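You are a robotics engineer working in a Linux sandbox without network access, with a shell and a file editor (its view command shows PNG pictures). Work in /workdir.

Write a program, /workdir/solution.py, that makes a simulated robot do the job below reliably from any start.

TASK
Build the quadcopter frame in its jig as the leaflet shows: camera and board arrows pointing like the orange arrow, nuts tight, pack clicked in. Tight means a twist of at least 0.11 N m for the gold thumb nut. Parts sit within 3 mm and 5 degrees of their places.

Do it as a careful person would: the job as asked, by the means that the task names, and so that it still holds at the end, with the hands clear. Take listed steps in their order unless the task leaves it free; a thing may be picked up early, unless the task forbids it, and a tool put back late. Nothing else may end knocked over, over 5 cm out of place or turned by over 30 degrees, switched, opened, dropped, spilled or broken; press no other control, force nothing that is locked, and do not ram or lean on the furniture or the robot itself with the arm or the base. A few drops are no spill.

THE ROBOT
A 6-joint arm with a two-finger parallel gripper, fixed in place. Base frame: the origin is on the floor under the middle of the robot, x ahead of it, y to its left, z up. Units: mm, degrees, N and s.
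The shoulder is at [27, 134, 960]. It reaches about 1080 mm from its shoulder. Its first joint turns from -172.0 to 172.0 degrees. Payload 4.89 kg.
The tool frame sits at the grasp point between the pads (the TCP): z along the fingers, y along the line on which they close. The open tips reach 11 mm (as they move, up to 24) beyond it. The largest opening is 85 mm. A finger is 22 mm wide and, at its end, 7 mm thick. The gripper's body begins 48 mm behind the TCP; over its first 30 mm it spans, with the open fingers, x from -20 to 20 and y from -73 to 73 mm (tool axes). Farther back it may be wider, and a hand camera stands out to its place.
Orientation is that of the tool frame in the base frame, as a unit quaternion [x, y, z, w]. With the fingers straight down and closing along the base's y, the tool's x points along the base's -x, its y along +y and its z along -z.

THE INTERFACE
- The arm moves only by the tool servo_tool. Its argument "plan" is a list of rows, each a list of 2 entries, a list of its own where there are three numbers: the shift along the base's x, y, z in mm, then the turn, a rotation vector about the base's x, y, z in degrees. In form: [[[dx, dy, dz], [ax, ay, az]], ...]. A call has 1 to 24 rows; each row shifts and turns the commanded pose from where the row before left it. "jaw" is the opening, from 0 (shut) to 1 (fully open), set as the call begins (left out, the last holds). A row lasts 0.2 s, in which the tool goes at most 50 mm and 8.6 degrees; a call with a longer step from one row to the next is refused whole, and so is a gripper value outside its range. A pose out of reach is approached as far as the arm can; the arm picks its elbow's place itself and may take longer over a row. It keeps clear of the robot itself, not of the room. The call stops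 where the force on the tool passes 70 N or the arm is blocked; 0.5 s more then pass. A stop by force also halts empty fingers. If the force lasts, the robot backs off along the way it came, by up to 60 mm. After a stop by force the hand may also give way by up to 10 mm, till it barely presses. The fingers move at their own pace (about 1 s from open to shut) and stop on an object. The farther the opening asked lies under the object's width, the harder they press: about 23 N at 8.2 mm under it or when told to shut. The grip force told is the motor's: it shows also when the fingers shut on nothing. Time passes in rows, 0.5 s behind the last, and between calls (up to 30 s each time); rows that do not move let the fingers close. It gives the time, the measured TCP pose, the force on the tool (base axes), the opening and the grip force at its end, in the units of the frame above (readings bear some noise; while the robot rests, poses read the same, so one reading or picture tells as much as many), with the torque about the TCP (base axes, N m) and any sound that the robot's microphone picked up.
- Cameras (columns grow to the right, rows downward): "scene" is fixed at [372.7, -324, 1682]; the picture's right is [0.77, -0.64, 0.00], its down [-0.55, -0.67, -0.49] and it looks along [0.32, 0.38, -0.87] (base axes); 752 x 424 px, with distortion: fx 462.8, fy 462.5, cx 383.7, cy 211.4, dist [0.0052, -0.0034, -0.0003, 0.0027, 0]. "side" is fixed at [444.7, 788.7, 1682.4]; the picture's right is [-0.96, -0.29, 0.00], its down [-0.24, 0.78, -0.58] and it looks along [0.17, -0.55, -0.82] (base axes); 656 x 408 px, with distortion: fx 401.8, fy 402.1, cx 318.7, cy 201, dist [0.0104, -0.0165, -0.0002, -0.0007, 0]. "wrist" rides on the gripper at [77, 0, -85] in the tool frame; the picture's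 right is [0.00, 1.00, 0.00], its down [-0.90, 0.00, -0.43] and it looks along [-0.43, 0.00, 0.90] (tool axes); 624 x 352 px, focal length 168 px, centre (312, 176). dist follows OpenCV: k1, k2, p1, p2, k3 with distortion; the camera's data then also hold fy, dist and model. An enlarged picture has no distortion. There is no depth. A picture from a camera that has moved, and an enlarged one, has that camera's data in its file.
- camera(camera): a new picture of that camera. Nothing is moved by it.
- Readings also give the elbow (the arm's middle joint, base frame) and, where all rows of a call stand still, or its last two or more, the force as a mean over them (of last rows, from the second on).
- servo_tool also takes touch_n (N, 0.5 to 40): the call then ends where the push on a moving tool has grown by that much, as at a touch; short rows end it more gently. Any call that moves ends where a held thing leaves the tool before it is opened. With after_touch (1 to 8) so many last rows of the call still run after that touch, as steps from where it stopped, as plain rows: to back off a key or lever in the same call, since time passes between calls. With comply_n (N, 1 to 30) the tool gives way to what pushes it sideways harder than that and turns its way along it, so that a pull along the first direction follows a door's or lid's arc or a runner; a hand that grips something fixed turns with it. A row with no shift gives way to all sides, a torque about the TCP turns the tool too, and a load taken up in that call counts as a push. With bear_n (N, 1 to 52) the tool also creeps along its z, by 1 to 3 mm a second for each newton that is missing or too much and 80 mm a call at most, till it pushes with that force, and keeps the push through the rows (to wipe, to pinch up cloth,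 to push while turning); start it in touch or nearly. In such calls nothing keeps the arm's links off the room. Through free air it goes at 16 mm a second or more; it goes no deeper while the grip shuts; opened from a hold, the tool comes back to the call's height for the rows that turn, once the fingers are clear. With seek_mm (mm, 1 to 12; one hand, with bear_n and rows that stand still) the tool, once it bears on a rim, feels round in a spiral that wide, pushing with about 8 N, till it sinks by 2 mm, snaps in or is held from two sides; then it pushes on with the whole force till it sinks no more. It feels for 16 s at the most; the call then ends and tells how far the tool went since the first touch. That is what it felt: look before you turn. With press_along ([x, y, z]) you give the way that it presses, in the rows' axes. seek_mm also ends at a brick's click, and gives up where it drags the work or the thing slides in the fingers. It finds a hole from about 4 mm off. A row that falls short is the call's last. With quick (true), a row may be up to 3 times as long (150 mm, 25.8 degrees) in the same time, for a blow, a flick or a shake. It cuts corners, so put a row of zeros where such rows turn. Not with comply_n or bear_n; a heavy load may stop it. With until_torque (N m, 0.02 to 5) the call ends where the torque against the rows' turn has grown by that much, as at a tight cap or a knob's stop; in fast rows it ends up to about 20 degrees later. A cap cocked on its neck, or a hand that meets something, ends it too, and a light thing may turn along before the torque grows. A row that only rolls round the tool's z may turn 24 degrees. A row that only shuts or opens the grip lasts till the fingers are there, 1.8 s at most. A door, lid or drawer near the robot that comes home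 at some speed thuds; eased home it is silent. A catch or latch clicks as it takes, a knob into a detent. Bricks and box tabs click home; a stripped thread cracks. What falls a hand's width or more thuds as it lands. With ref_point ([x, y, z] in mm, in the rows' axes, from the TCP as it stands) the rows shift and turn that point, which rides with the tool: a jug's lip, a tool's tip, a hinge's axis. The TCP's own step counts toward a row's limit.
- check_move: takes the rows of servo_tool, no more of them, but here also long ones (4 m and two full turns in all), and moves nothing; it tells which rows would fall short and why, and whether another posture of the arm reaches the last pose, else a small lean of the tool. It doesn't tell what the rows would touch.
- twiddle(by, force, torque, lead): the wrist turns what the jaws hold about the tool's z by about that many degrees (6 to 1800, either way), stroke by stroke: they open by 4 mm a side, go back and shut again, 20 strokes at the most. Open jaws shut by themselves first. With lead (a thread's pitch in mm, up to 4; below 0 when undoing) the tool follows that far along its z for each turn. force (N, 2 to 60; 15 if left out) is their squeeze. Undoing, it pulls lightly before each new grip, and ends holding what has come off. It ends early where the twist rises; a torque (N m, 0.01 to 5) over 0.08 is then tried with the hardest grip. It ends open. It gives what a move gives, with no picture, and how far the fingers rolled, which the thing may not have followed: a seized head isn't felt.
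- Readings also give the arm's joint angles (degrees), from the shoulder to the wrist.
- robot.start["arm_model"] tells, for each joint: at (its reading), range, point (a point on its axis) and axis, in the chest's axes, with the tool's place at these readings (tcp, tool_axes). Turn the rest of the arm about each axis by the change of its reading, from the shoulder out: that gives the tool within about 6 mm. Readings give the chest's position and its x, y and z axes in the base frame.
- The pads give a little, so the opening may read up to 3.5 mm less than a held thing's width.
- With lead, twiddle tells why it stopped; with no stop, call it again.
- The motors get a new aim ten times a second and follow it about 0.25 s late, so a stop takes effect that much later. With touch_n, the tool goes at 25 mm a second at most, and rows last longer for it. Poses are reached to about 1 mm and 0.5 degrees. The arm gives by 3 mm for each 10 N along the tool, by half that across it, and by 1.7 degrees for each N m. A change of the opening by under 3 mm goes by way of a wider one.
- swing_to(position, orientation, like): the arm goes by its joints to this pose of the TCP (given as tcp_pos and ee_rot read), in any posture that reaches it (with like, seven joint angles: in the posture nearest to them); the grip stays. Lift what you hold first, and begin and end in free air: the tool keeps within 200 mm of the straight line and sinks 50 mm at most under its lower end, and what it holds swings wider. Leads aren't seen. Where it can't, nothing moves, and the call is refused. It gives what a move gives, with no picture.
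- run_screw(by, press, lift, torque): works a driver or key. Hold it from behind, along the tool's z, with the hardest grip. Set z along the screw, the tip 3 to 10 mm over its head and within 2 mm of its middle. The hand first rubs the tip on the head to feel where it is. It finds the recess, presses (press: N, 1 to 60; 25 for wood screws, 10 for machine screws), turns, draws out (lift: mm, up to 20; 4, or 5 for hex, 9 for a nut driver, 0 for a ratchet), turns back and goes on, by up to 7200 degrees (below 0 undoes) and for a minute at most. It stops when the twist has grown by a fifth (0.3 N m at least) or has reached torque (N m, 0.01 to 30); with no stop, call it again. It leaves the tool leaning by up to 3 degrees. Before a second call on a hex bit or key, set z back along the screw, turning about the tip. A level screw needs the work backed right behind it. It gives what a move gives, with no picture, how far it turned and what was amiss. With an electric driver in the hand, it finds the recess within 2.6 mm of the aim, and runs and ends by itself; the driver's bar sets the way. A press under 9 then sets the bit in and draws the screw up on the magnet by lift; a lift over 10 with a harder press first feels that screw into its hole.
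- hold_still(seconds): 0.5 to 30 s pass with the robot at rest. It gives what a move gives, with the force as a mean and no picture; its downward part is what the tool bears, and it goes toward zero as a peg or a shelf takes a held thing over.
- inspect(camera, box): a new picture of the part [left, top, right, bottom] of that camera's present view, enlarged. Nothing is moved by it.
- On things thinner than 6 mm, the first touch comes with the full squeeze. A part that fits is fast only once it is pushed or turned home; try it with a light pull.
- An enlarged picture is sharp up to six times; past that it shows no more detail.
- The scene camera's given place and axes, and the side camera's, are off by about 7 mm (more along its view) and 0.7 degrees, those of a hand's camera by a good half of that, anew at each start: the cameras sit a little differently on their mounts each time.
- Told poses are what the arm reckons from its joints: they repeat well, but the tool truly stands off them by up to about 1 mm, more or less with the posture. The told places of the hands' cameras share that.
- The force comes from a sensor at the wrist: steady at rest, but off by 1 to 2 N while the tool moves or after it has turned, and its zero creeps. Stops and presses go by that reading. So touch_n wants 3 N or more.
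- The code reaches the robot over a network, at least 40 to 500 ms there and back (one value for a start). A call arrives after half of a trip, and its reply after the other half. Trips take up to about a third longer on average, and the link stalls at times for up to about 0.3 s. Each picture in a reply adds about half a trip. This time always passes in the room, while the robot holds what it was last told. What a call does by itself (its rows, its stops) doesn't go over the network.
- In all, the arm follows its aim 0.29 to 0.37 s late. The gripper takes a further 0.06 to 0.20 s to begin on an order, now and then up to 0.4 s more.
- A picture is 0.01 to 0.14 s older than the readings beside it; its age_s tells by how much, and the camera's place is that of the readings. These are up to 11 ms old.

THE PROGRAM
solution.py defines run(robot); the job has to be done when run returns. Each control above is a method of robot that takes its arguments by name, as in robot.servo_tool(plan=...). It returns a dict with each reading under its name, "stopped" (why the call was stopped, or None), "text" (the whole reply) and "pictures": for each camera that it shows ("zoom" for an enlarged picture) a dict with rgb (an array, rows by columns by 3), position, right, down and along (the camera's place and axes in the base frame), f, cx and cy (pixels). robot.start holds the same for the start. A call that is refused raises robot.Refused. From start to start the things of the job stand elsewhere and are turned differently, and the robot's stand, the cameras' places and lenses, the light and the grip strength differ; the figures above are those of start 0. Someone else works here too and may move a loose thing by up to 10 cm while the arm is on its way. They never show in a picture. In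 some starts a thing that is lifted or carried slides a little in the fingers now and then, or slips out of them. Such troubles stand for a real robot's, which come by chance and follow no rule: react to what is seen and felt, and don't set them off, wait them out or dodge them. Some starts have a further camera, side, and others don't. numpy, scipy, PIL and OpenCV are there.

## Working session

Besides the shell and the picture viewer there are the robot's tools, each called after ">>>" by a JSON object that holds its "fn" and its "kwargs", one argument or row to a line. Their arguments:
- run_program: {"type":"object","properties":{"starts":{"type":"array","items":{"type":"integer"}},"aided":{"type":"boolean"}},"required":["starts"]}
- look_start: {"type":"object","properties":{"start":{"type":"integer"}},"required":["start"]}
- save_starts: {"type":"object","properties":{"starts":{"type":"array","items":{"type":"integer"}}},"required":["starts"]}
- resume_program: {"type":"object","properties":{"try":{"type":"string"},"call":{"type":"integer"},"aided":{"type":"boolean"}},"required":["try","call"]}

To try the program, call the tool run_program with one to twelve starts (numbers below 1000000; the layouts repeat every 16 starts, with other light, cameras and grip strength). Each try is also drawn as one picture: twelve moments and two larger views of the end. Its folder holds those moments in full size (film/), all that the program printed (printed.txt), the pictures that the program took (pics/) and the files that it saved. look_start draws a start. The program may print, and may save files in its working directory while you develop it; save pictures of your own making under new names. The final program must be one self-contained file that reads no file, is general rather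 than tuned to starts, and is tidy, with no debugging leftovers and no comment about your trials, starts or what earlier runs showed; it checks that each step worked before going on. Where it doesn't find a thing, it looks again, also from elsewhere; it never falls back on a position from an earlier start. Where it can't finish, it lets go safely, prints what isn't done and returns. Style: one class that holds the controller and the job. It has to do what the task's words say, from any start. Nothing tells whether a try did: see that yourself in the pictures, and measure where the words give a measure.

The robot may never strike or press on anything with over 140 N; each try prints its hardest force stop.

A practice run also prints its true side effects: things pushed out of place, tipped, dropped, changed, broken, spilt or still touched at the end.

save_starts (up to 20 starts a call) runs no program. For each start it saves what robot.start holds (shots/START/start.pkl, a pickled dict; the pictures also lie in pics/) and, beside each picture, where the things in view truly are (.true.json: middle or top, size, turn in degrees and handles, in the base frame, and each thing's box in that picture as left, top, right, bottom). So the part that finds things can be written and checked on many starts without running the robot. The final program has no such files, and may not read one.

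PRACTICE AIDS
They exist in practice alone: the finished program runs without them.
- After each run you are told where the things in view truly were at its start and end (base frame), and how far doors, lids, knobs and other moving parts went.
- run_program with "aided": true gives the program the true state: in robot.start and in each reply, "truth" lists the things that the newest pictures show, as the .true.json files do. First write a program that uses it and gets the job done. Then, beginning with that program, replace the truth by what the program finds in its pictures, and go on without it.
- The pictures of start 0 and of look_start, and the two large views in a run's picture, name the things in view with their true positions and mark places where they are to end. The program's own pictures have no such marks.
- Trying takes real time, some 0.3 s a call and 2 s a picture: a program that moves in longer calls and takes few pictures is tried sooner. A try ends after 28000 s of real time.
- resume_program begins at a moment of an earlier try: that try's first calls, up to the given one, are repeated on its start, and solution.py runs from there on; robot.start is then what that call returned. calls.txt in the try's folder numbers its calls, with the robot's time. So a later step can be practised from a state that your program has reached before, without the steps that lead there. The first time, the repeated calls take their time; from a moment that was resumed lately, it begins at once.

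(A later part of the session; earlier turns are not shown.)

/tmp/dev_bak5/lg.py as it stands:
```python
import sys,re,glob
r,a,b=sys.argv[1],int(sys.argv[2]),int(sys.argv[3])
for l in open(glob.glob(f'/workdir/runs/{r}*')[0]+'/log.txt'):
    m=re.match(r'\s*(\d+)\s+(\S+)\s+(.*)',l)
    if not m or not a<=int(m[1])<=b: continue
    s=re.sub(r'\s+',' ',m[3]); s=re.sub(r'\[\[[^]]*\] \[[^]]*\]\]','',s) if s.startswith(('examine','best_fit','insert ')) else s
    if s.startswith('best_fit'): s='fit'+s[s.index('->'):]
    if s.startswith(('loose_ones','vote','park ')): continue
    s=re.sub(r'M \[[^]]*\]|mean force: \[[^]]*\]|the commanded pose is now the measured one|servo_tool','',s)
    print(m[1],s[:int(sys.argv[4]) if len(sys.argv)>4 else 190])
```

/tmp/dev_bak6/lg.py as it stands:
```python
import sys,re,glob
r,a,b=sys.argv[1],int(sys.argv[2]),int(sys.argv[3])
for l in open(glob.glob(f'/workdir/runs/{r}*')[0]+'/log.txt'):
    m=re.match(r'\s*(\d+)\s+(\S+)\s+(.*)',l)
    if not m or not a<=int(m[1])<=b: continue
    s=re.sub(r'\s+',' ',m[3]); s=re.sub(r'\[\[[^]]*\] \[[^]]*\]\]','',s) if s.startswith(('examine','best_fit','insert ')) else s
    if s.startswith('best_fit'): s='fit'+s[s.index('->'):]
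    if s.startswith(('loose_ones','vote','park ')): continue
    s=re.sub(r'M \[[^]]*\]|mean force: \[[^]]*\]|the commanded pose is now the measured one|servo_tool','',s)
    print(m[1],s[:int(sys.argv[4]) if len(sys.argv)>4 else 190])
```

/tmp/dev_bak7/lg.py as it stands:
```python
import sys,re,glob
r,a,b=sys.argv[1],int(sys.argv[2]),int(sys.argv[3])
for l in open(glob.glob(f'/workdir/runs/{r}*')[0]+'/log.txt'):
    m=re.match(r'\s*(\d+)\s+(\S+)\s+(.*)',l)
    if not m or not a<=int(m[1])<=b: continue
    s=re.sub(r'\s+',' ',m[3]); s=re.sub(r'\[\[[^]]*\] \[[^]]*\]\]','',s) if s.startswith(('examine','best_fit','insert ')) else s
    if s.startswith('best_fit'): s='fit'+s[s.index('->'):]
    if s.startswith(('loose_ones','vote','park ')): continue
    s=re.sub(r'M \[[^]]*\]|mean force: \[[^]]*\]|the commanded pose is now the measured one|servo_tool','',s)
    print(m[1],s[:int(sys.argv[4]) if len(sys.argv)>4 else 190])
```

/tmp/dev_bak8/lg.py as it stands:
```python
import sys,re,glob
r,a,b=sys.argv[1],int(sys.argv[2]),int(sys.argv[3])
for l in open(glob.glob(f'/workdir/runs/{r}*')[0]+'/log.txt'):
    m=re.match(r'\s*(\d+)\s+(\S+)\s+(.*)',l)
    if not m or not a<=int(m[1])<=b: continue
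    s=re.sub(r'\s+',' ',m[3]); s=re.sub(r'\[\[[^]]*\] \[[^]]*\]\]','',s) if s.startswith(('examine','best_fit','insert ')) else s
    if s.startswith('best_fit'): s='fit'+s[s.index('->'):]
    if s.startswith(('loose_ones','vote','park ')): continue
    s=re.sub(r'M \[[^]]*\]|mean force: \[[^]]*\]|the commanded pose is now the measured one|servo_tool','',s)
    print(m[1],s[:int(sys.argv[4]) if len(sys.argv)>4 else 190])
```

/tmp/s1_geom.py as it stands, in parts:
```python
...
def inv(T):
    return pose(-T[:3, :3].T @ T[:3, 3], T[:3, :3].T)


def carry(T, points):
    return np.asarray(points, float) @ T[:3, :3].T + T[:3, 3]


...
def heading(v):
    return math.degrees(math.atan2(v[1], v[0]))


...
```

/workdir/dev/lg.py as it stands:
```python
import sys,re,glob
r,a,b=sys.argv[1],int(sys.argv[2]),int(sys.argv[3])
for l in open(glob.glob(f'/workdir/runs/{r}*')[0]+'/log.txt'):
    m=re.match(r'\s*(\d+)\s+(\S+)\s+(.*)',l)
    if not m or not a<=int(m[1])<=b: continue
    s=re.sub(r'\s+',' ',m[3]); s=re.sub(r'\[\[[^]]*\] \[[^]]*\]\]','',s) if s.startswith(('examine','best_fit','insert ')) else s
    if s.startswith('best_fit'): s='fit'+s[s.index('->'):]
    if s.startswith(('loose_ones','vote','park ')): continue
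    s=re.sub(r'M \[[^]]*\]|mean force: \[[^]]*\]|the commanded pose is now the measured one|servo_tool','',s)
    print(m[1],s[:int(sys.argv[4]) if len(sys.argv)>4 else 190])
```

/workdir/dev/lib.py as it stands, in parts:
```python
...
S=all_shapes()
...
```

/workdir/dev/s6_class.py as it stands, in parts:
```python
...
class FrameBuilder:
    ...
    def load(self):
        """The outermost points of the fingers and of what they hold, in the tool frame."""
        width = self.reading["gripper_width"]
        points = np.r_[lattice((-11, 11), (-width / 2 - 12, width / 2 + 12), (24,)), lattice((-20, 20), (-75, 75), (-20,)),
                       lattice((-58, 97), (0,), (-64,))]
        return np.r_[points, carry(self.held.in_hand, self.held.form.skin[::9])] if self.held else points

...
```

```bash
cd /workdir/dev; python lg.py 033_start313 0 128 200 | grep -v '^[0-9]* \*' | head -70; cat sv2.py; cat lib.py; ls /workdir/runs/033_start313 | head -20
```

```text
47 recognised <board tray [ 747.3 -188.8 753.2] yaw -90 tilt 0> <leaflet [561.4 109.4 870.3] yaw -90 tilt 0>
47 recognised <arm tray [731.3 398.6 748.2] yaw -90 tilt 0> <plate tray [991.2 78.3 749.2] yaw -79 tilt 0>
47 recognised <clamp [ 815. -100.8 759.3] yaw 90 tilt 1> <purple [ 735. -276.8 758.7] yaw -90 tilt 0> <pack [ 656.3 -419.9 755.4] yaw 123 tilt 5>? <blue [ 814.8 -193.8 758.9] yaw 0 tilt 1>? <green [ 815.
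47 recognised <nut [ 753.8 -115.5 751.4] yaw 0 tilt 3> <nut [ 553.5 -193.9 744.5] yaw -24 tilt 8>? <arm [779.4 540.1 766.1] yaw -142 tilt 26>? <arm [790.8 128.1 765.5] yaw -10 tilt 0>? <arm [771.5 431.6 
51 fit-> <fit 0.65 m0.65 seen621 >
51 examine <pack [ 656.3 -419.9 755.4] yaw 123 tilt 5>  -> True <pack [ 656.7 -419.7 754.4] yaw 123 tilt 1>
55 fit-> <fit 0.59 m0.59 seen245 >
55 examine <nut [ 874.3 -312.8 744.3] yaw -102 tilt 16>  -> True <nut [ 872.8 -313.6 747.8] yaw -171 tilt 89>
59 fit-> <fit 0.62 m0.62 seen971 >
59 examine <green [ 815. -276.7 759. ] yaw 90 tilt 0>  -> True <green [ 814.9 -277.1 758.3] yaw 90 tilt 0>
63 fit-> <fit 0.66 m0.66 seen952 >
63 examine <blue [ 814.8 -193.8 758.9] yaw 0 tilt 1>  -> True <blue [ 814.8 -194. 758.7] yaw 0 tilt 0>
67 fit-> <fit 0.60 m0.60 seen299 >
67 examine <nut [ 553.5 -193.9 744.5] yaw -24 tilt 8>  -> True <nut [ 553.7 -194.6 745.2] yaw 30 tilt 0>
71 fit-> <fit 0.23 m0.23 seen1632 >
71 examine <bottom [ 516. -189.5 787.9] yaw 97 tilt 21>  -> False <bottom [ 516. -189.5 787.9] yaw 97 tilt 21>
75 fit-> <fit 0.64 m0.64 seen2047 >
75 examine <clip [ 509.2 -178.6 748.3] yaw 100 tilt 1>  -> True <clip [ 509.6 -178.7 749.8] yaw 100 tilt 2>
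79 fit-> <fit 0.50 m0.50 seen91 >
83 fit-> <fit 0.43 m0.43 seen209 >
87 fit-> <fit 0.39 m0.39 seen235 >
87 examine <nut [1020.7 -42.1 758.9] yaw 12 tilt 90>  -> True <nut [1004.3 -32.2 790.5] yaw 14 tilt 83>
91 fit-> <fit 0.66 m0.66 seen863 >
91 examine <aerial [774.8 12.4 752.9] yaw -119 tilt 31>  -> True <aerial [775.1 11.9 752.9] yaw -120 tilt 31>
95 fit-> <fit 0.56 m0.56 seen1174 >
95 examine <arm [790.8 128.1 765.5] yaw -10 tilt 0>  -> True <arm [791.3 128.2 765.8] yaw -9 tilt 0>
99 fit-> <fit 0.59 m0.59 seen796 >
99 examine <camera [710.5 222.4 756. ] yaw -76 tilt 1>  -> True <camera [710.5 222.2 756.1] yaw -76 tilt 0>
103 fit-> <fit 0.65 m0.65 seen1171 >
103 examine <arm [771.5 431.6 778.2] yaw 13 tilt 14>  -> True <arm [771.6 431.6 778.5] yaw 13 tilt 13>
103 examine <arm [612.9 381. 751.1] yaw -91 tilt 100>  -> False <arm [612.9 381. 751.1] yaw -91 tilt 100>
107 fit-> <fit 0.54 m0.54 seen1178 >
107 examine <arm [779.4 540.1 766.1] yaw -142 tilt 26>  -> True <arm [779.8 539.7 765.9] yaw -142 tilt 25>
107 recognised <bottom [1018.4 -30.2 825.8] yaw -164 tilt 102>?
107 recognised <arm [604.1 374.9 761.6] yaw -75 tilt 14>?
111 fit-> <fit 0.26 m0.26 seen1476 >
111 examine <bottom [1018.4 -30.2 825.8] yaw -164 tilt 102>  -> False <bottom [1018.4 -30.2 825.8] yaw -164 tilt 102>
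115 fit-> <fit 0.60 m0.60 seen1127 >
115 examine <arm [604.1 374.9 761.6] yaw -75 tilt 14>  -> True <arm [604.5 375. 761.6] yaw -75 tilt 13>
115 recognised <bottom [1009.3 -32. 815.9] yaw -179 tilt 104>?
120 fit-> <fit 0.27 m0.27 seen833 >
120 examine <bottom [1009.3 -32. 815.9] yaw -179 tilt 104>  -> False <bottom [1009.3 -32. 815.9] yaw -179 tilt 104>
120 recognised <bottom [523.6 349.7 815.3] yaw -175 tilt 106>?
124 fit-> <fit 0.12 m0.12 seen954 >
124 examine <bottom [523.6 349.7 815.3] yaw -175 tilt 106>  -> False <bottom [523.6 349.7 815.3] yaw -175 tilt 106>
128 fit-> <fit 0.60 m0.60 seen1095 >
128 examine <arm [791.3 128.2 765.8] yaw -9 tilt 0>  -> True <arm [791.1 128.1 765.3] yaw -9 tilt 0>
128 plan_parking <arm [791.1 128.1 765.3] yaw -9 tilt 0> -> <plan w28.6 at[116. 6. 37.] pitch22.5 d6.0 gap7 c1.8>
exec(open('/workdir/dev/lib.py').read())
ims=[]
for a in sys.argv[1:]:
    r,ns=a.split(':')
    for n in eval('['+ns+']'):
        N=vnums(r); n=N[n] if n<0 else min(N,key=lambda k:abs(k-n))
        v=loadv(r,n);im=cv2.resize(showv(v),None,fx=.64,fy=.64,interpolation=cv2.INTER_AREA);cv2.putText(im,r[-3:]+':'+str(n),(5,15),0,.5,(255,0,255),1);ims.append(im)
tile(ims,'/tmp/a.png',1600)
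import sys,os,json,glob,time,pickle
sys.path.insert(0,'/workdir/dev')
import u as U
PAR=json.load(open('/workdir/dev/par.json')) if os.path.exists('/workdir/dev/par.json') else {}
USED={}
def P(name,default):
    USED[name]=PAR.get(name,default); return USED[name]
for _f in sorted(glob.glob('/workdir/dev/s[0-5]_*.py')): exec(compile(open(_f).read(),_f,'exec'))
exec(compile(open('/workdir/dev/s6_class.py').read()+open('/workdir/dev/s7_job.py').read(),'/workdir/dev/s6_class.py','exec'))
def told(p):
    C=np.array([p['right'],p['down'],p['along']]).T; u_,_,vt=np.linalg.svd(C); return pose(p['position'],u_@vt)
def vw(p,x=np.zeros(6)):
    v=make_view(p['rgb'],told(p)@pose(x[:3],x[3:]),p['f'],p['cx'],p['cy']); v.told=told(p); return v
def draw(view,items,scale=1,others=None):
    im=cv2.resize(view.rgb,None,fx=scale,fy=scale,interpolation=cv2.INTER_CUBIC)
    for form,T in items:
        r,pts,px,n,w=outline_in(view,form,T,others)
        for p,nn in zip(px*scale-.5,n):
            t=np.array([nn[1],-nn[0]])*.8
            cv2.line(im,tuple(((p-t)*16).astype(int)),tuple(((p+t)*16).astype(int)),(0,255,0),1,cv2.LINE_AA,4)
    return im
def crop(view,form,T,scale=2,pad=8):
    im=draw(view,[(form,T)],scale); px=project(view,carry(T,form.skin))*scale
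    lo=np.maximum(px.min(0)-pad*scale,0).astype(int);hi=(px.max(0)+pad*scale).astype(int)
    return im[lo[1]:hi[1],lo[0]:hi[0]]
def tile(ims,path,W=1500):
    rows=[];cur=[];w=0
    for i in ims:
        if i.size==0: continue
        if cur and w+i.shape[1]>W: rows.append(cur);cur=[];w=0
        cur.append(i);w+=i.shape[1]
    rows.append(cur);W=max(sum(i.shape[1] for i in r) for r in rows)
    g=np.zeros((sum(max(i.shape[0] for i in r) for r in rows),W,3),np.uint8);y=0
    for r in rows:
        x=0
        for i in r: g[y:y+i.shape[0],x:x+i.shape[1]]=i;x+=i.shape[1]
        y+=max(i.shape[0] for i in r)
    cv2.imwrite(path,g[:,:,::-1])
np.set_printoptions(suppress=True,linewidth=200,precision=2)
S=all_shapes()
def run_of(L): return f'012_start{16+L}' if L<4 else f'013_start{L}'
def loadL(L):
    run='/workdir/runs/'+run_of(L);G=json.load(open(run+'/log.json')); out=[]
    for e,f in zip(G,sorted(glob.glob(run+'/pics/*zoom.png'))):
        p=U.load(f); p.update(e); out.append(p)
    return out
NAMES={'studded':'bottom','motor':'arm','red':'clamp','blue s':'blue','green':'green','purple':'purple','orange':'camera','blue a':'aerial','clip':'clip','gold':'nut','yellow':'pack'}
def kind_of(n): return [v for k,v in NAMES.items() if n.startswith(k)][0]
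def truthL(L):
    out={}
    for s in (L,L+16):
      for f in glob.glob(f'/workdir/shots/{s}/pics/*.true.json'):
        for t in json.load(open(f))['things']: out[t['name'],tuple(t['centre'])]=dict(t,kind=kind_of(t['name']))
    return list(out.values())
def jig0(L):
    th=[t for t in truthL(L) if t['kind']=='clamp'][0];R=turn((0,0,th['yaw']+90));J=np.array(th['centre'])-R@[70,-202,0];J[2]=746
    return pose(J,(0,0,th['yaw']))
def calib(V,T,form,x=np.zeros(6)):
    x=x.copy()
    for span in (8,6,4,2.5,1.5,1,.7,.7):
        ms=[]
        for v in V:
            v.camera=v.told@pose(x[:3],x[3:]); m=measure(v,form,T,span)
            if m is None: continue
            g=m.J[:,:3];R=v.camera[:3,:3]
            m.J=np.c_[m.J,-g@R,-np.radians(np.cross(m.points-v.camera[:3,3],g))@R]; ms.append(m)
        m=joined(ms);K=np.diag(1/np.r_[[30.]*6,[5.]*3,[1.]*3]**2)
        st,H=settle(m,m.J,span*np.array([.5,.5,.4,.33,.27,.22]),K,np.r_[np.zeros(6),-x])
        T=nudged(T,st[:6],carry(T,form.middle));x=x+st[6:]
    return x,T,np.sqrt(np.diag(np.linalg.inv(H)))
def mosaic(V,T,Sc=1.25,z=0,box=(-600,600,-320,340),grid=True):
  xs,ys=np.meshgrid(np.arange(box[0],box[1],1/Sc),np.arange(box[3],box[2],-1/Sc))
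  W=carry(T,np.stack([xs,ys,0*xs+z],-1));out=np.zeros(xs.shape+(3,),np.uint8);best=np.full(xs.shape,1e9)
  for v in V:
    q=project(v,W);r=cv2.remap(v.rgb,(q-.5).astype(np.float32),None,cv2.INTER_CUBIC)
    d=np.linalg.norm(W-v.camera[:3,3],axis=-1);d[(q<1).any(-1)|(q>v.size-1).any(-1)]=2e9
    m=d<best;out[m]=r[m];best[m]=d[m]
  if grid:
    for a in range(-600,600,grid*50):
        c=int((a-box[0])*Sc)
        if 0<=c<out.shape[1]: out[::5,c]=(255,255,0);cv2.putText(out,str(a),(c+1,10),0,.35,(255,0,255),1)
    for a in range(-300,440,grid*50):
        c=int((box[3]-a)*Sc)
        if 0<=c<out.shape[0]: out[c,::5]=(255,255,0);cv2.putText(out,str(a),(1,c-1),0,.35,(255,0,255),1)
  return out
def rundir(r): return glob.glob(f'/workdir/runs/{r}*')[0]
def loadv(r,n):
    d=pickle.load(open(f'{rundir(r)}/v{n:04d}.pkl','rb'))
    v=make_view(cv2.imdecode(d['rgb'],1),d['camera'],d['f'],*d['c'],moved_solids(d['tool'],hand_solids(d['width'])));v.tool=d['tool'];v.d=d;return v
def vnums(r): return sorted(int(os.path.basename(f)[1:5]) for f in glob.glob(rundir(r)+'/v*.pkl'))
def showv(v,scale=1,only=None):
    items=[(S[k],T) for k,T in v.d['things'] if (k in PARTS or k=='jig') and (only is None or k in only)]
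    if v.d['held']: items.append((S[v.d['held'][0]],v.tool@v.d['held'][1]))
    return draw(v,items,scale)
class _R: start=dict(tcp_pos=[444,232,1001],ee_rot=[0,1,0,0],gripper_width=85)
def loads(r,n,cls=None):
    b=(cls or FrameBuilder)(_R);vars(b).update(pickle.load(open(f'{rundir(r)}/state{n}.pkl','rb')))
    for t in b.things: t.form=b.forms[t.kind]
    return b
calls.txt
film
film.png
log.txt
pics
printed.txt
solution.py
state170.pkl
v0003.pkl
v0005.pkl
v0007.pkl
v0009.pkl
v0011.pkl
v0013.pkl
v0015.pkl
v0017.pkl
v0019.pkl
v0021.pkl
v0023.pkl
v0025.pkl
```

```bash
cd /workdir/dev; python sv2.py "033_start313:3,5,7,9,11,13,15,17,19,21,23,25,27,29,31,33,35,37,39,41,43,45,47,87"; python lg.py 033_start313 128 310 160 | grep -v '^[0-9]* \*' | head -70
```

```text
128 fit-> <fit 0.60 m0.60 seen1095 >
128 examine <arm [791.3 128.2 765.8] yaw -9 tilt 0>  -> True <arm [791.1 128.1 765.3] yaw -9 tilt 0>
128 plan_parking <arm [791.1 128.1 765.3] yaw -9 tilt 0> -> <plan w28.6 at[116. 6. 37.] pitch22.5 d6.0 gap7 c1.8>
134 see_held -> <..> [[66.63 78.26 60.46] [-61.1 146.9 -12.4]]
134 pick <arm [791.1 128.1 765.3] yaw -9 tilt 0> <plan w28.6 at[116. 6. 37.] pitch22.5 d6.0 gap7 c1.8> -> True
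139 set_down [[549.7 432.86 740.24] [ 0.1 -0. 90.2]] -> None
143 fit-> <fit 0.67 m0.67 seen881 >
143 examine <aerial [775.1 11.9 752.9] yaw -120 tilt 31>  -> True <aerial [775.1 12. 753.3] yaw -119 tilt 31>
143 plan_parking <aerial [775.1 12. 753.3] yaw -119 tilt 31> -> <plan w10.2 at[ 0. 29. 41.] pitch15.0 d0.8 gap4 c6.4>
149 see_held -> <..> [[-18.23 0.29 45.38] [-119.2 -119.8 15.7]]
149 pick <aerial [775.1 12. 753.3] yaw -119 tilt 31> <plan w10.2 at[ 0. 29. 41.] pitch15.0 d0.8 gap4 c6.4> -> True
154 set_down [[ 569.46 -299.71 742.62] [ 34.5 -19.8 116.2]] -> None
166 recognised <bottom [919.8 175.4 789.5] yaw 92 tilt 33>?
170 fit-> <fit 0.36 m0.36 seen612 >
170 examine <bottom [919.8 175.4 789.5] yaw 92 tilt 33>  -> False <bottom [919.8 175.4 789.5] yaw 92 tilt 33>
170 recognised <bottom [628.2 77.8 776.1] yaw 134 tilt 6>?
170 examine <bottom [628.2 77.8 776.1] yaw 134 tilt 6>  -> False <bottom [628.2 77.8 776.1] yaw 134 tilt 6>
170 recognised
170 CHECKPOINT 170 done 0 cpu 73
204 fit-> <fit 0.44 m0.44 seen169 >
204 examine <nut [1004.3 -32.2 790.5] yaw 14 tilt 83>  -> True <nut [1011.8 -27.9 786.3] yaw -168 tilt 131>
204 recognised <bottom [1034.2 -23. 825.2] yaw -173 tilt 106>?
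208 fit-> <fit 0.30 m0.30 seen694 >
208 examine <bottom [1034.2 -23. 825.2] yaw -173 tilt 106>  -> False <bottom [1034.2 -23. 825.2] yaw -173 tilt 106>
208 recognised <bottom [1025.6 -29.6 819.7] yaw -169 tilt 105>?
212 fit-> <fit 0.22 m0.22 seen1691 >
212 examine <bottom [1025.6 -29.6 819.7] yaw -169 tilt 105>  -> False <bottom [1025.6 -29.6 819.7] yaw -169 tilt 105>
212 recognised <bottom [ 525. -242.7 814.6] yaw -175 tilt 107>?
216 fit-> <fit 0.18 m0.18 seen952 >
216 examine <bottom [ 525. -242.7 814.6] yaw -175 tilt 107>  -> False <bottom [ 525. -242.7 814.6] yaw -175 tilt 107>
216 recognised <bottom [967.4 260. 820.6] yaw -161 tilt 105>?
220 fit-> <fit 0.27 m0.27 seen961 >
220 examine <bottom [967.4 260. 820.6] yaw -161 tilt 105>  -> False <bottom [967.4 260. 820.6] yaw -161 tilt 105>
232 recognised <bottom [913.2 175. 795.5] yaw 78 tilt 40>?
236 fit-> <fit 0.21 m0.21 seen1176 >
236 examine <bottom [913.2 175. 795.5] yaw 78 tilt 40>  -> False <bottom [913.2 175. 795.5] yaw 78 tilt 40>
236 recognised <bottom [628.3 77.9 776.1] yaw 134 tilt 6>?
236 examine <bottom [628.3 77.9 776.1] yaw 134 tilt 6>  -> False <bottom [628.3 77.9 776.1] yaw 134 tilt 6>
236 recognised
266 recognised <bottom [1030.5 -20.6 817.1] yaw 177 tilt 99>?
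266 examine <bottom [1030.5 -20.6 817.1] yaw 177 tilt 99>  -> False <bottom [1030.5 -20.6 817.1] yaw 177 tilt 99>
266 recognised <bottom [ 530.5 -265.7 817.4] yaw -178 tilt 110>?
270 fit-> <fit 0.43 m0.38 seen309 >
270 examine <bottom [ 530.5 -265.7 817.4] yaw -178 tilt 110>  -> False <bottom [ 530.5 -265.7 817.4] yaw -178 tilt 110>
270 recognised
300 recognised <bottom [1029.2 -21.2 817.8] yaw 172 tilt 98>?
300 examine <bottom [1029.2 -21.2 817.8] yaw 172 tilt 98>  -> False <bottom [1029.2 -21.2 817.8] yaw 172 tilt 98>
300 recognised <bottom [968.2 252.6 822.8] yaw -169 tilt 117>?
304 fit-> <fit 0.23 m0.23 seen1669 >
304 examine <bottom [968.2 252.6 822.8] yaw -169 tilt 117>  -> False <bottom [968.2 252.6 822.8] yaw -169 tilt 117>
304 recognised <bottom [1024. 133.9 819.8] yaw 169 tilt 110>?
308 fit-> <fit 0.34 m0.34 seen744 >
308 examine <bottom [1024. 133.9 819.8] yaw 169 tilt 110>  -> False <bottom [1024. 133.9 819.8] yaw 169 tilt 110>
308 recognised
308 Traceback (most recent call last):
```

View /tmp/a.png

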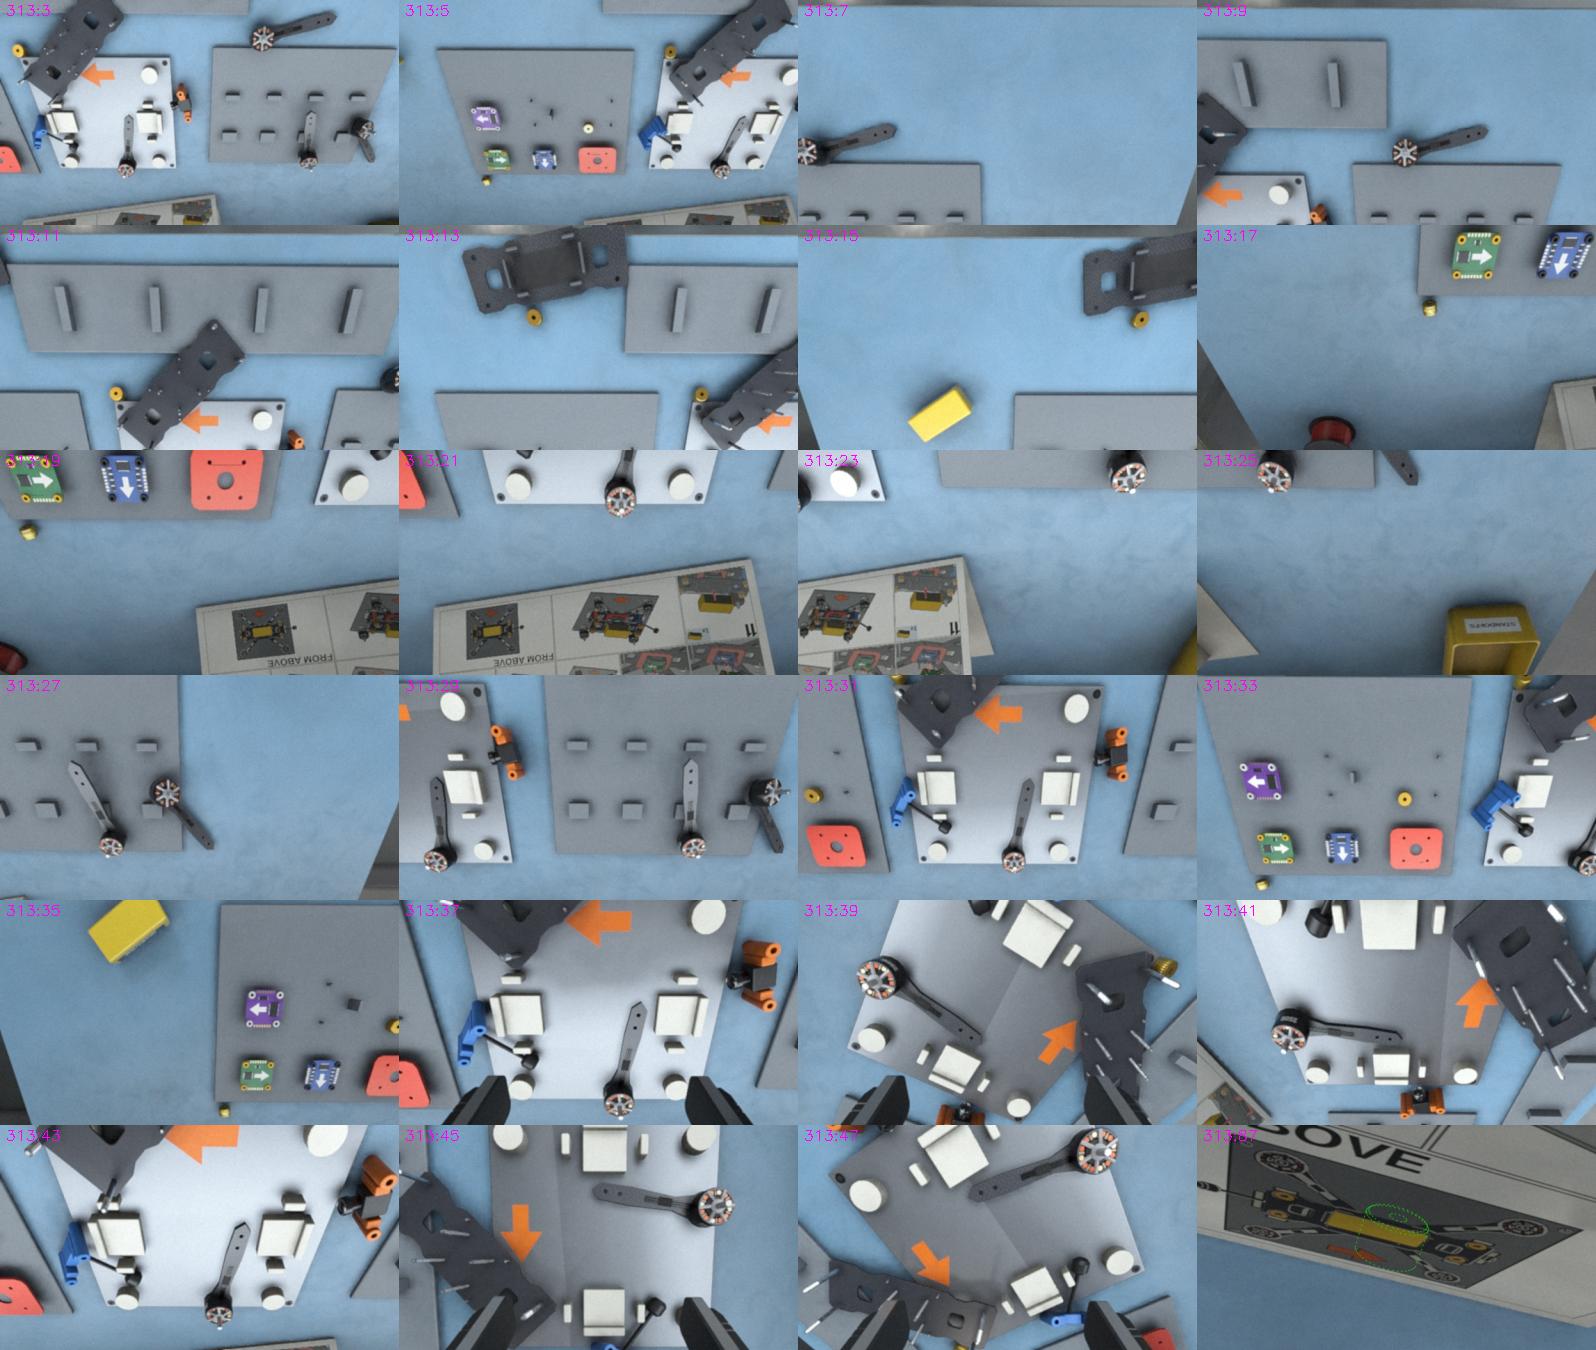

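```bash
cd /workdir/dev; cat > /tmp/t30.py <<'E'
exec(open('/workdir/dev/lib.py').read())
import re
rows={}
for d in sorted(glob.glob('/workdir/runs/0[23]*')):
    fs=sorted(glob.glob(d+'/state*.pkl'),key=lambda f:int(re.findall(r'state(\d+)',f)[0]))
    if not fs: continue
    try: s=pickle.load(open(fs[0],'rb'))
    except Exception as e: continue
    st=int(d.split('start')[1]);L=st%16
    o=[]
    for k in ("leaflet","board tray","arm tray","plate tray"):
        t=[t for t in s['things'] if t.kind==k]
        if not t: o.append('none');continue
        T=inv(s['jig'])@t[0].T
        c=carry(T,S[k].middle);o.append('%5.0f %5.0f %4.0f'%(c[0],c[1],heading(T[:3,0])))
    rows.setdefault(L,[]).append((d[-12:],' | '.join(o)))
for L in sorted(rows):
    seen=[]
    for n,r in rows[L]:
        try: v=np.array([float(x) for x in r.replace('|',' ').split()])
        except: print(L,n,r);continue
        if any(abs(v-w).max()<8 for w in seen): continue
        seen.append(v);print(L,n,r)
E
python /tmp/t30.py; grep -n "leaflet\|tray" s2_shape.py; cat s4_find.py
```

```text
0 026_start256     0   237   -0 |   289     2    0 |  -288    32    5 |    10  -175  179
0 028_start272    -0   236    0 |   290     3    0 |  -289    32    5 |  -357   -37    5
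0 029_start288     1   236   -0 |   290     1   -0 |  -289    34    4 |    11  -175   -2
1 022_start209    -7   251   -1 |   290     3  180 |  -289    -0    0 |    24  -185 -176
1 026_start257   -15   252   -1 |   290     4    0 |  -289    -1    0 |    25  -183 -176
1 028_start273   -15   251   -1 |   289     1   -0 |  -289     1   -0 |    24  -184    4
2 022_start210    32   264    6 |   289     2    0 |  -289    -0    0 |    58  -194 -178
2 026_start258    33   265    6 |   290     2    0 |  -288     0   -0 |    57  -194    2
3 021_start211    55   262    9 |   289     5    0 |  -289    -3   -0 |    21  -193   -0
3 022_start227    57   261    9 |   290     3   -0 |  -289    -0   -0 |    20  -194  180
4 021_start212   -62   267   -1 |   290     3   -0 |  -337     0    8 |   -57  -185   -2
4 026_start260   -63   267   -1 |   289     3    0 |  -337    -0    9 |   -58  -189  178
5 025_start229    44   234    2 |   290     4   -0 |  -312    -2    6 |    -1  -187 -180
5 029_start293    45   233    2 |   290     3   -0 |  -313    -1    6 |    -1  -185    0
6 021_start214     8   287    9 |   290     4   -0 |  -337   -19    2 |   -40  -189    2
6 026_start262     6   287    9 |   289     4   -0 |  -336   -20    2 |   -39  -189 -178
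7 021_start215   -42   258    7 |   289     4   -0 |  -294   -16   -2 |    -0  -183 -180
7 029_start295   -41   256    7 |   290     2   -0 |  -294   -15   -2 |    -0  -181   -0
8 022_start216   -25   277   -9 |   289     3   -0 |  -316    -1    8 |    40  -185 -179
8 026_start264   -25   277   -9 |   290     3   -0 |  -317    -0    8 |    50  -182 -179
8 028_start280   -25   277   -9 |   289     4    0 |  -316    -1    8 |    41  -184    1
9 021_start217    10   282   11 |   289     3   -0 |  -297   -12   -0 |    -9  -197   -0
9 033_start313    -9  -183   -0 |   290     2    0 |  -297   -12   -0 |    24   247   11
10 022_start218   -78   246   -3 |   270     8    6 |  -297    32    2 |     0  -181 -179
10 028_start282   -77   246   -3 |   272     8    6 |  -297    34    2 |     0  -181    1
11 020_start219    16   282   -2 |   292     2    0 |  -277   -16    1 |     8  -192 -180
11 021_start219    15   282   -2 |   293     3    0 |  -277   -16    1 |     9  -192    0
12 033_start316   -77   231    1 |   289     5    0 |  -337    -1    7 |     1  -182    0
13 022_start221    11   285    1 |   279    -6    0 |  -308    10   -9 |    14  -187   -0
14 /021_start14   -41   256   -3 |   290     3   -0 |  -323    27   -7 |   -34  -179 -179
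14 033_start318   -41   255   -3 |   290     2    0 |  -324    26   -6 |   -34  -177    1
15 021_start223    47   241    5 |   289     3    0 |  -290    -1    0 |    41  -199    1
15 025_start255    48   241    5 |   290     3   -0 |  -289    -0    0 |    30  -199    1
290:def tray(x, y, rests, covered=()):
291:    """A flat tray with rests on it, bare or covered by parts, each given by its middle, half sizes and height."""
297:def leaflet():
304:    return {"jig": jig(), "leaflet": leaflet(),
305:            "arm tray": tray(129, 99, [(x, y, dx, dy, 10) for x in (-96, -32, 32, 96)
307:            "plate tray": tray(204, 41.3, [(x, 0, 5, 20, 12) for x in (-150.5, -55.5, 55.5, 150.5)]),
308:            "board tray": tray(139, 111.5, [(x, y, 1.5, 1.5, 9) for x in (-110, 15) for y in (4, -38)]
# ---------------------------------------------------------------- finding things anywhere
# Pictures are swept through a grid of cells over the table. Each cell gathers how well the views
# show an edge of each direction, and each colour, there; a shape is then slid over that grid.

CELL, BINS, LAYERS = 3., 8, 24

# Hue and its tolerance in degrees, and the least saturation.
COLOURS = {"red": (4, 14, .45), "orange": (22, 11, .45), "yellow": (45, 12, .3), "green": (150, 40, .25),
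           "blue": (218, 16, .55), "navy": (226, 20, .3), "purple": (272, 22, .3)}
TINTS = list(COLOURS) + ["dark", "copper"]


def tints(rgb):
    """How much each pixel is of each tint, 0 to 1."""
    hue, saturation, value = cv2.split(cv2.cvtColor(rgb.astype(np.float32) + 1, cv2.COLOR_RGB2HSV))
    maps = [np.clip(1.5 - abs(wrap(hue - h)) / dh, 0, 1) * np.clip((saturation - s) / .1 + .5, 0, 1)
            for h, dh, s in COLOURS.values()]
    glare = np.clip(1.5 - abs(hue - 57) / 7, 0, 1) * np.clip((saturation - .12) / .1, 0, 1) * (value > 215)
    maps[TINTS.index("yellow")] = np.maximum(maps[TINTS.index("yellow")], glare)
    dark = np.clip((.8 - value / np.percentile(value[::4, ::4], 60)) / .2, 0, 1) * np.clip((.55 - saturation) / .1, 0, 1)
    copper = np.clip(1.5 - abs(wrap(hue - 20)) / 18, 0, 1) * np.clip((saturation - .25) / .15, 0, 1)
    return maps + [cv2.dilate(m.astype(np.float32), np.ones((n, n))) for m, n in ((dark, 3), (copper, 5))]


def edge_maps(rgb, fresh):
    """How clearly an edge of each direction runs near each pixel, less what mere texture would give."""
    image = cv2.GaussianBlur(np.log(rgb.astype(np.float32) + 30), (0, 0), .7)
    gx, gy = (cv2.Sobel(image, cv2.CV_32F, k, 1 - k, scale=1 / 8) for k in (1, 0))
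    xx, xy, yy = (cv2.GaussianBlur((a * b).sum(2), (0, 0), .7) for a, b in ((gx, gx), (gx, gy), (gy, gy)))
    power = xx + yy + .025 ** 2
    near = cv2.getStructuringElement(cv2.MORPH_ELLIPSE, (5, 5))
    maps = [cv2.dilate(np.maximum(((xx - yy) * math.cos(a) + 2 * xy * math.sin(a)) / power, 0) ** 3 * fresh, near)
            for a in np.arange(BINS) * 2 * math.pi / BINS]
    texture = .5 * sum(maps) / BINS
    return [np.maximum(m - texture, 0) for m in maps]


def sweep(views, low, high, floor):
    """The grid of evidence between two corners: layers of height, channels, rows, columns."""
    low, high = np.asarray(low[:2], float), np.asarray(high[:2], float)
    size = tuple(int(n) for n in (high - low) / CELL + 1)
    total = np.zeros((LAYERS, size[1], size[0], BINS + len(TINTS) + 1), np.uint16)
    for view in views:
        eye = view.camera[:3, 3]
        ground = on_level(view, np.array(corners(.5, .5)) * view.size + view.size / 2, floor)[:, :2]
        a, b = np.maximum(ground.min(0), low - 60), np.minimum(ground.max(0), high + 60)
        if (b - a < 20).any():
            continue
        xs, ys = np.meshgrid(np.arange(a[0], b[0]), np.arange(a[1], b[1]))
        pixels = project(view, np.dstack([xs, ys, 0 * xs + floor])).astype(np.float32)
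        blur = max(.3, .4 * view.f / (eye[2] - floor))
        flat = cv2.remap(cv2.GaussianBlur(view.rgb, (0, 0), blur), pixels - .5, None, cv2.INTER_LINEAR,
                         borderMode=cv2.BORDER_REFLECT)
        inside = ((pixels > 3) & (pixels < view.size - 3)).all(2).astype(np.float32)
        fresh = cv2.remap(view.fresh, pixels - .5, None, cv2.INTER_NEAREST)
        maps = edge_maps(flat, fresh) + [m * fresh for m in tints(flat)] + [1]
        stack = np.dstack([cv2.convertScaleAbs(cv2.blur(m * inside, (3, 3)), alpha=255) for m in maps])
        for layer in range(LAYERS):
            k = (eye[2] - floor) / (eye[2] - floor - layer * CELL)
            to_flat = np.c_[np.eye(2) * k * CELL, eye[:2] + k * (low - eye[:2]) - a]
            total[layer] += cv2.warpAffine(stack, to_flat, size, flags=cv2.INTER_NEAREST | cv2.WARP_INVERSE_MAP)
    cells = np.empty((LAYERS, total.shape[3] - 1, size[1], size[0]), np.uint8)
    for layer, sums in zip(cells, total):
        layer[:] = (sums[..., :-1] / (sums[..., -1:] / np.float32(255) + .1)).transpose(2, 0, 1)
    return SimpleNamespace(cells=cells, corner=np.r_[low, floor])


def stencil(form, R, count=56):
    """Some edge points of a shape that is turned by R and seen from above, and their tangents."""
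    T = pose(-R @ form.middle, R)
    T[2, 3] = -(form.skin @ R[2]).min()
    above = make_view(np.zeros((2000, 2000, 0)), pose((0, -300 * (form.reach > 250), 1500), (180, 0, 0)), 1500, 1000, 1000)
    rows, points, _, _, weight = outline_in(above, form, T)
    weight = weight * (points[:, 2] < (LAYERS - 1) * CELL)
    pick = np.searchsorted(weight.cumsum(), (np.arange(count) + .5) / count * weight.sum())
    return T, points[pick], form.edges[rows[pick], 3:6] @ R.T


def slide(grid, form, how, count):
    """The likeliest poses of a shape in a grid, among the ways in which it may lie."""
    layers, _, height, width = grid.cells.shape
    margin = int(form.reach / CELL + 2) * (width + 1)
    flat = np.zeros((layers, BINS + 1, height * width + 2 * margin), np.uint16)
    for k, channel in enumerate([*range(BINS), BINS + TINTS.index(how.tint)]):
        flat[:, k, margin:-margin] = grid.cells[:, channel].reshape(layers, -1)
    best, which, poses = np.zeros(height * width, np.uint16), np.zeros(height * width, np.int32), []
    for lean in how.leans:
        T, points, tangents = stencil(form, turn(lean))
        points = np.r_[points, carry(T, how.spots)]
        for yaw in np.linspace(0, form.period, int(form.period * form.reach / 320) + 4, endpoint=False):
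            R = turn(yaw * Z)
            t = tangents @ R.T
            bins = np.round((np.arctan2(t[:, 1], t[:, 0]) / math.pi + .5) * BINS).astype(int) % BINS
            channel = list(bins) + [BINS] * len(how.spots)
            for lift in how.lifts:
                cell = np.round((points @ R.T + lift * Z) / CELL).astype(int)
                score = np.zeros_like(best)
                for c, z, at in zip(channel, cell[:, 2].clip(0, layers - 1), margin + cell[:, 1] * width + cell[:, 0]):
                    score += flat[z, c, at:at + len(score)]
                np.putmask(which, score > best, len(poses))
                np.maximum(best, score, out=best)
                poses.append(pose(lift * Z, R) @ T)
    best, found = best.reshape(height, width).astype(float), []
    for _ in range(count):
        y, x = np.unravel_index(best.argmax(), best.shape)
        found.append(shifted(poses[which[y * width + x]], grid.corner + (x * CELL, y * CELL, 0)))
        for r, share in ((2, 0), (int(form.reach * .6 / CELL) + 2, .93)):
            best[max(y - r, 0):y + r + 1, max(x - r, 0):x + r + 1] *= share
    return found


def tumbled(grid, form, count):
    """Poses, turned any way, in which a coloured shape fills the patches of a grid that show its tint most."""
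    how, found = form.ways[0], []
    tint = grid.cells[:, BINS + TINTS.index(how.tint)].astype(np.float32) ** 2
    patches, tint = gaussian_filter(tint, 3), gaussian_filter(tint, .7)
    turns = Rotation.random(1500, 0).as_matrix()
    anchor, skin = how.spots.mean(0), form.skin[::len(form.skin) // 60]
    points = ((skin - anchor) @ turns.transpose(0, 2, 1)).transpose(2, 0, 1)[::-1] / CELL
    shifts = lattice(*[(-4, -2, 0, 2, 4)] * 3)
    for _ in range(2):
        peak = np.array(np.unravel_index(patches.argmax(), patches.shape))
        patches[:, max(peak[1] - 12, 0):peak[1] + 13, max(peak[2] - 12, 0):peak[2] + 13] = 0
        scores = np.array([map_coordinates(tint, points + (peak + s)[:, None, None], order=0).mean(1) for s in shifts])
        for k in np.argsort(-scores.max(0))[:count]:
            place = grid.corner + CELL * (peak + shifts[scores[:, k].argmax()])[::-1]
            found.append(pose(place - turns[k] @ anchor, turns[k]))
    return found


def samples(views, tint, points, pixels=None):
    """How much some points, or else some pixels, are of a tint in each of the views that hold them."""
    found = []
    for view in views:
        if tint not in view.tints:
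            view.tints.update(zip(TINTS, ((255 * m).astype(np.uint8) for m in tints(view.rgb))))
        where = project(view, points) if pixels is None else pixels
        x, y = where[((where > 0) & (where < view.size)).all(1)].astype(int).T
        found += list(view.tints[tint][y, x] / 255)
    return found


def tinted(form, how, T, views):
    """How well a shape at pose T stands out by its tint, 0 to 1: its spots show it and its surroundings don't."""
    inner, outer = samples(views, how.tint, carry(T, how.spots)), []
    for view in views:
        skin = project(view, carry(T, form.skin))
        rim = cv2.convexHull(skin.astype(np.float32))[:, 0]
        scale = view.f / np.linalg.norm(carry(T, form.middle) - view.camera[:3, 3])
        outer += samples([view], how.tint, None, np.vstack([rim + unit(rim - skin.mean(0)) * out * scale for out in (6, 14)]))
    if not inner or not outer:
        return 1.
    return min(1, np.mean(inner) / .5) * min(1, 1.25 - 1.25 * np.mean(outer) * (how.tint not in ("navy", "dark")))


def claim(views, form, T, whole=False):
    """Mark the outline of a known thing in some views, or the whole of it, so that it counts less for others."""
    for view in views:
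        if whole:
            cv2.fillConvexPoly(view.fresh, cv2.convexHull(project(view, carry(T, form.skin)).astype(np.int32)), .2)
            continue
        _, _, pixels, normals, _ = outline_in(view, form, T)
        along = normals[:, ::-1] * (4, -4)
        cv2.polylines(view.fresh, np.stack([pixels - along, pixels + along], 1).astype(np.int32), False, .2, 4)


def in_sight(view, form, T):
    """The share of a shape at pose T that lies within a view."""
    pixels = project(view, carry(T, form.skin[::7]))
    return ((pixels > 0) & (pixels < view.size)).all(1).mean()


def nearest_views(views, form, T, count=4):
    """The views that hold most of a shape."""
    def worth(view):
        return in_sight(view, form, T) * view.f / np.linalg.norm(carry(T, form.middle) - view.camera[:3, 3])
    return [v for v in sorted(views, key=worth, reverse=True)[:count] if worth(v) > 0]


def search(grid, form, views, tries, others=None, toppled=False):
    """Fits of a shape at its likeliest places in a grid, the best first, each with its merit."""
    fits, starts = [], [(how, T) for how in form.ways + [form.toppled][:int(toppled)] for T in slide(grid, form, how, tries)]
    if toppled and form.ways[0].tint in COLOURS:
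        starts += [(form.ways[0], T) for T in tumbled(grid, form, 16)]
    for how, T in starts:
        near = nearest_views(views, form, T)
        found = fit(form, T, near, 6, form.slack, others, 1.5)
        if found.score > .25:
            found = max(found, fit(form, found.T, near, 4, form.slack, others, 1.5), key=lambda f: f.score)
        found.merit = found.score * tinted(form, how, found.T, near) * min(1, found.seen / form.reach / 4)
        fits.append(found)
    return sorted(fits, key=lambda f: -f.merit)
```

```bash
cd /workdir/dev; python lg.py 033_start315 526 720 170 | grep -v '^[0-9]* \*' | grep -v 'see_held\|fit->' | head -70; grep -n "^ *6[78][0-9] .*\*" /workdir/runs/033_start315/log.txt | cut -c1-260
```

```text
526 examine <nut [ 778.4 -291.8 748.4] yaw 34 tilt 0>  -> False <nut [ 778.4 -291.8 748.4] yaw 34 tilt 0>
534 recognised <nut [ 750.2 -365.7 751.5] yaw -0 tilt 1>
534 look_round <nut [ 778.4 -291.8 748.4] yaw 34 tilt 0> -> None
538 examine <nut [ 750.2 -365.7 751.5] yaw -0 tilt 1>  -> True <nut [ 749.9 -366. 751.7] yaw 143 tilt 0>
544 pick <nut [ 749.9 -366. 751.7] yaw 143 tilt 0> <plan w16 at[ 0. 0. 30.] pitch0 d4.3 gap7 c0.0> -> True
546 line up [[-0.31 0.29 -0.07] [ 0. 0.3 -0. ]]
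547 inserted 3.88
547 insert  7 -> True
549 tighten -> True
550 in place <fit 0.82 m0.00 seen148 [[867.13 -69.6 799.05] [ 0.1 -0.1 179.9]]> [[-0.14 0.22 1.24] [-0. -0.1 0. ]]
550 fit_part nut [[70. 21. 39.] [0. 0. 0.]] 7 -> None
550 CHECKPOINT 550 done 13 cpu 94
554 examine <nut [ 792.7 -132.9 745.6] yaw -180 tilt 0>  -> True <nut [ 792.6 -132.7 745.9] yaw 112 tilt 0>
560 pick <nut [ 792.6 -132.7 745.9] yaw 112 tilt 0> <plan w16 at[ 0. 0. 30.] pitch0 d4.3 gap7 c0.1> -> True
562 line up [[-0.59 0. -0.13] [-0. -0.1 -0. ]]
564 line up [[ 0.32 -0.03 0.3 ] [ 0.1 0.4 -0. ]]
565 inserted 3.59
565 insert  7 -> True
567 tighten -> True
568 in place <fit 0.81 m0.00 seen148 [[825.07 70.7 799. ] [ 0.1 -0.2 149.9]]> [[0.12 0.04 1.07] [-0.1 -0.1 -0. ]]
568 fit_part nut [[-70. -21. 39.] [0. 0. 0.]] 7 -> None
568 CHECKPOINT 568 done 14 cpu 95
572 examine <nut [ 656.9 -260.9 745.5] yaw 180 tilt 4>  -> True <nut [ 657.1 -260.6 745.7] yaw 87 tilt 0>
578 pick <nut [ 657.1 -260.6 745.7] yaw 87 tilt 0> <plan w16 at[ 0. 0. 30.] pitch0 d4.3 gap7 c0.0> -> True
581 FORCED nut 2 16 [ 224. -165. 81.]
581 insert  7 -> False
582 put_aside -> None
586 examine <nut [ 680.8 -224.2 748.4] yaw 91 tilt 0>  -> False <nut [ 680.8 -224.2 748.4] yaw 91 tilt 0>
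594 recognised <nut [ 657.8 -260.5 745.8] yaw -1 tilt 2>
594 look_round <nut [ 680.8 -224.2 748.4] yaw 91 tilt 0> -> None
598 examine <nut [ 657.8 -260.5 745.8] yaw -1 tilt 2>  -> True <nut [ 657.9 -260.6 745.5] yaw 155 tilt 0>
604 pick <nut [ 657.9 -260.6 745.5] yaw 155 tilt 0> <plan w16 at[ 0. 0. 30.] pitch0 d4.3 gap7 c0.0> -> True
606 line up [[-0.09 0.57 1.06] [-0.2 0.3 0. ]]
608 line up [[-0.33 -0.47 0.18] [ 0.1 -0.1 -0. ]]
609 inserted 5.16
609 insert  7 -> True
611 tighten -> True
612 in place <fit 0.79 m0.00 seen148 [[867.03 70.55 799.08] [ 0. -0. 179.9]]> [[0.16 0.07 1.14] [ 0. -0. -0.]]
612 fit_part nut [[-70. 21. 39.] [0. 0. 0.]] 7 -> None
612 CHECKPOINT 612 done 15 cpu 102
616 examine <nut [994.1 34. 745.5] yaw -77 tilt 2>  -> True <nut [993.3 33.9 746. ] yaw 147 tilt 0>
616 plan_parking <nut [993.3 33.9 746. ] yaw 147 tilt 0> -> <plan w16 at[-4. 0. 31.] pitch7.5 d4.3 gap7 c0.7>
622 pick <nut [993.3 33.9 746. ] yaw 147 tilt 0> <plan w16 at[-4. 0. 31.] pitch7.5 d4.3 gap7 c0.7> -> True
626 set_down [[676.02 240.27 739.9 ] [ 0.1 -0. -150.1]] -> None
630 examine <nut [676. 240.3 744.9] yaw -150 tilt 0>  -> True <nut [674.7 240.6 746.1] yaw -141 tilt 0>
636 pick <nut [674.7 240.6 746.1] yaw -141 tilt 0> <plan w16 at[ 0. 0. 30.] pitch0 d4.3 gap7 c0.0> -> True
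638 line up [[ 0.14 -0.13 0.36] [0. 0.3 0. ]]
639 inserted 4.13
639 insert  7 -> True
641 tighten -> True
642 in place <fit 0.80 m0.00 seen148 [[824.82 -69.43 798.82] [ 0.1 -0. 179.9]]> [[0.17 0.11 1. ] [ 0. -0. 0.]]
642 fit_part nut [[ 70. -21. 39.] [0. 0. 0.]] 7 -> None
642 CHECKPOINT 642 done 16 cpu 106
647 examine <pack [1018.6 -360.6 755.4] yaw 30 tilt 3>  -> True <pack [1018.3 -360.5 755.6] yaw 30 tilt 1>
647 plan_parking <pack [1018.3 -360.5 755.6] yaw 30 tilt 1> -> <plan w72 at[ 0. 11. 26.] pitch45 d6.0 gap7 c4.4>
655 pick <pack [1018.3 -360.5 755.6] yaw 30 tilt 1> <plan w72 at[ 0. 11. 26.] pitch45 d6.0 gap7 c4.4> -> True
661 set_down [[ 699.3 -479.75 740.5 ] [ -0.1 -0. 149.9]] -> None
665 examine <pack [ 699.3 -479.8 755. ] yaw 150 tilt 0>  -> True <pack [ 700.5 -479.4 754.9] yaw 150 tilt 1>
671 pick <pack [ 700.5 -479.4 754.9] yaw 150 tilt 1> <plan w34 at[ 0. 0. 41.] pitch0 d9.0 gap7 c0.2> -> True
673 line up [[-1.08 -0.06 -0.84] [-0.8 0.2 0.2]]
675 line up [[-0.09 1.09 0.41] [ 0. 0.2 -0.2]]
677 line up [[ 0.16 -0.31 -0.03] [-0.1 -0.6 0.2]]
678 inserted 4.08
680 line up [[ 1.3 -1.24 -4.78] [ 0.3 -0.5 0.1]]
682 line up [[-0.32 -0.09 0.56] [0.4 0.3 0.1]]
683 inserted 6.23
684 sought 4.93
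686 line up [[-0.5 0.32 -1.66] [0.1 0.2 0.1]]
688 line up [[-0.32 0.59 0.43] [0.1 0.2 0.1]]
689 inserted 6.13
435: 678 1261.1     * servo_tool {'touch_n': 5.0} z831.30 F [ 0.1  0.9 -2.3] M [-0.01 -0.06  0.  ] w 34.10 | heard: snap / stopped in row 8: TOUCH
441: 683 1268.4     * servo_tool {'touch_n': 5.5} z837.20 F [-0.7 -0.3 -2.1] M [ 0.06 -0.07  0.02] w 34.10 | stopped in row 8: TOUCH
443: 684 1285.8     * servo_tool {'bear_n': 8, 'press_along': [0, 0, -1], 'seek_mm': 2} z835.90 F [-1.7 -1.9  2.8] M [-0.11  0.01  0.13] w 34.10 | mean force: [-1.17, -0.69, 3.18] / the tool went since the first touch: [-0.2, 0.4, -1.1]
449: 689 1292.9     * servo_tool {'touch_n': 6.0} z837.10 F [ 0.1 -0.1 -1. ] M [ 0.    0.01 -0.01] w 34.10 | stopped in row 8: TOUCH
```

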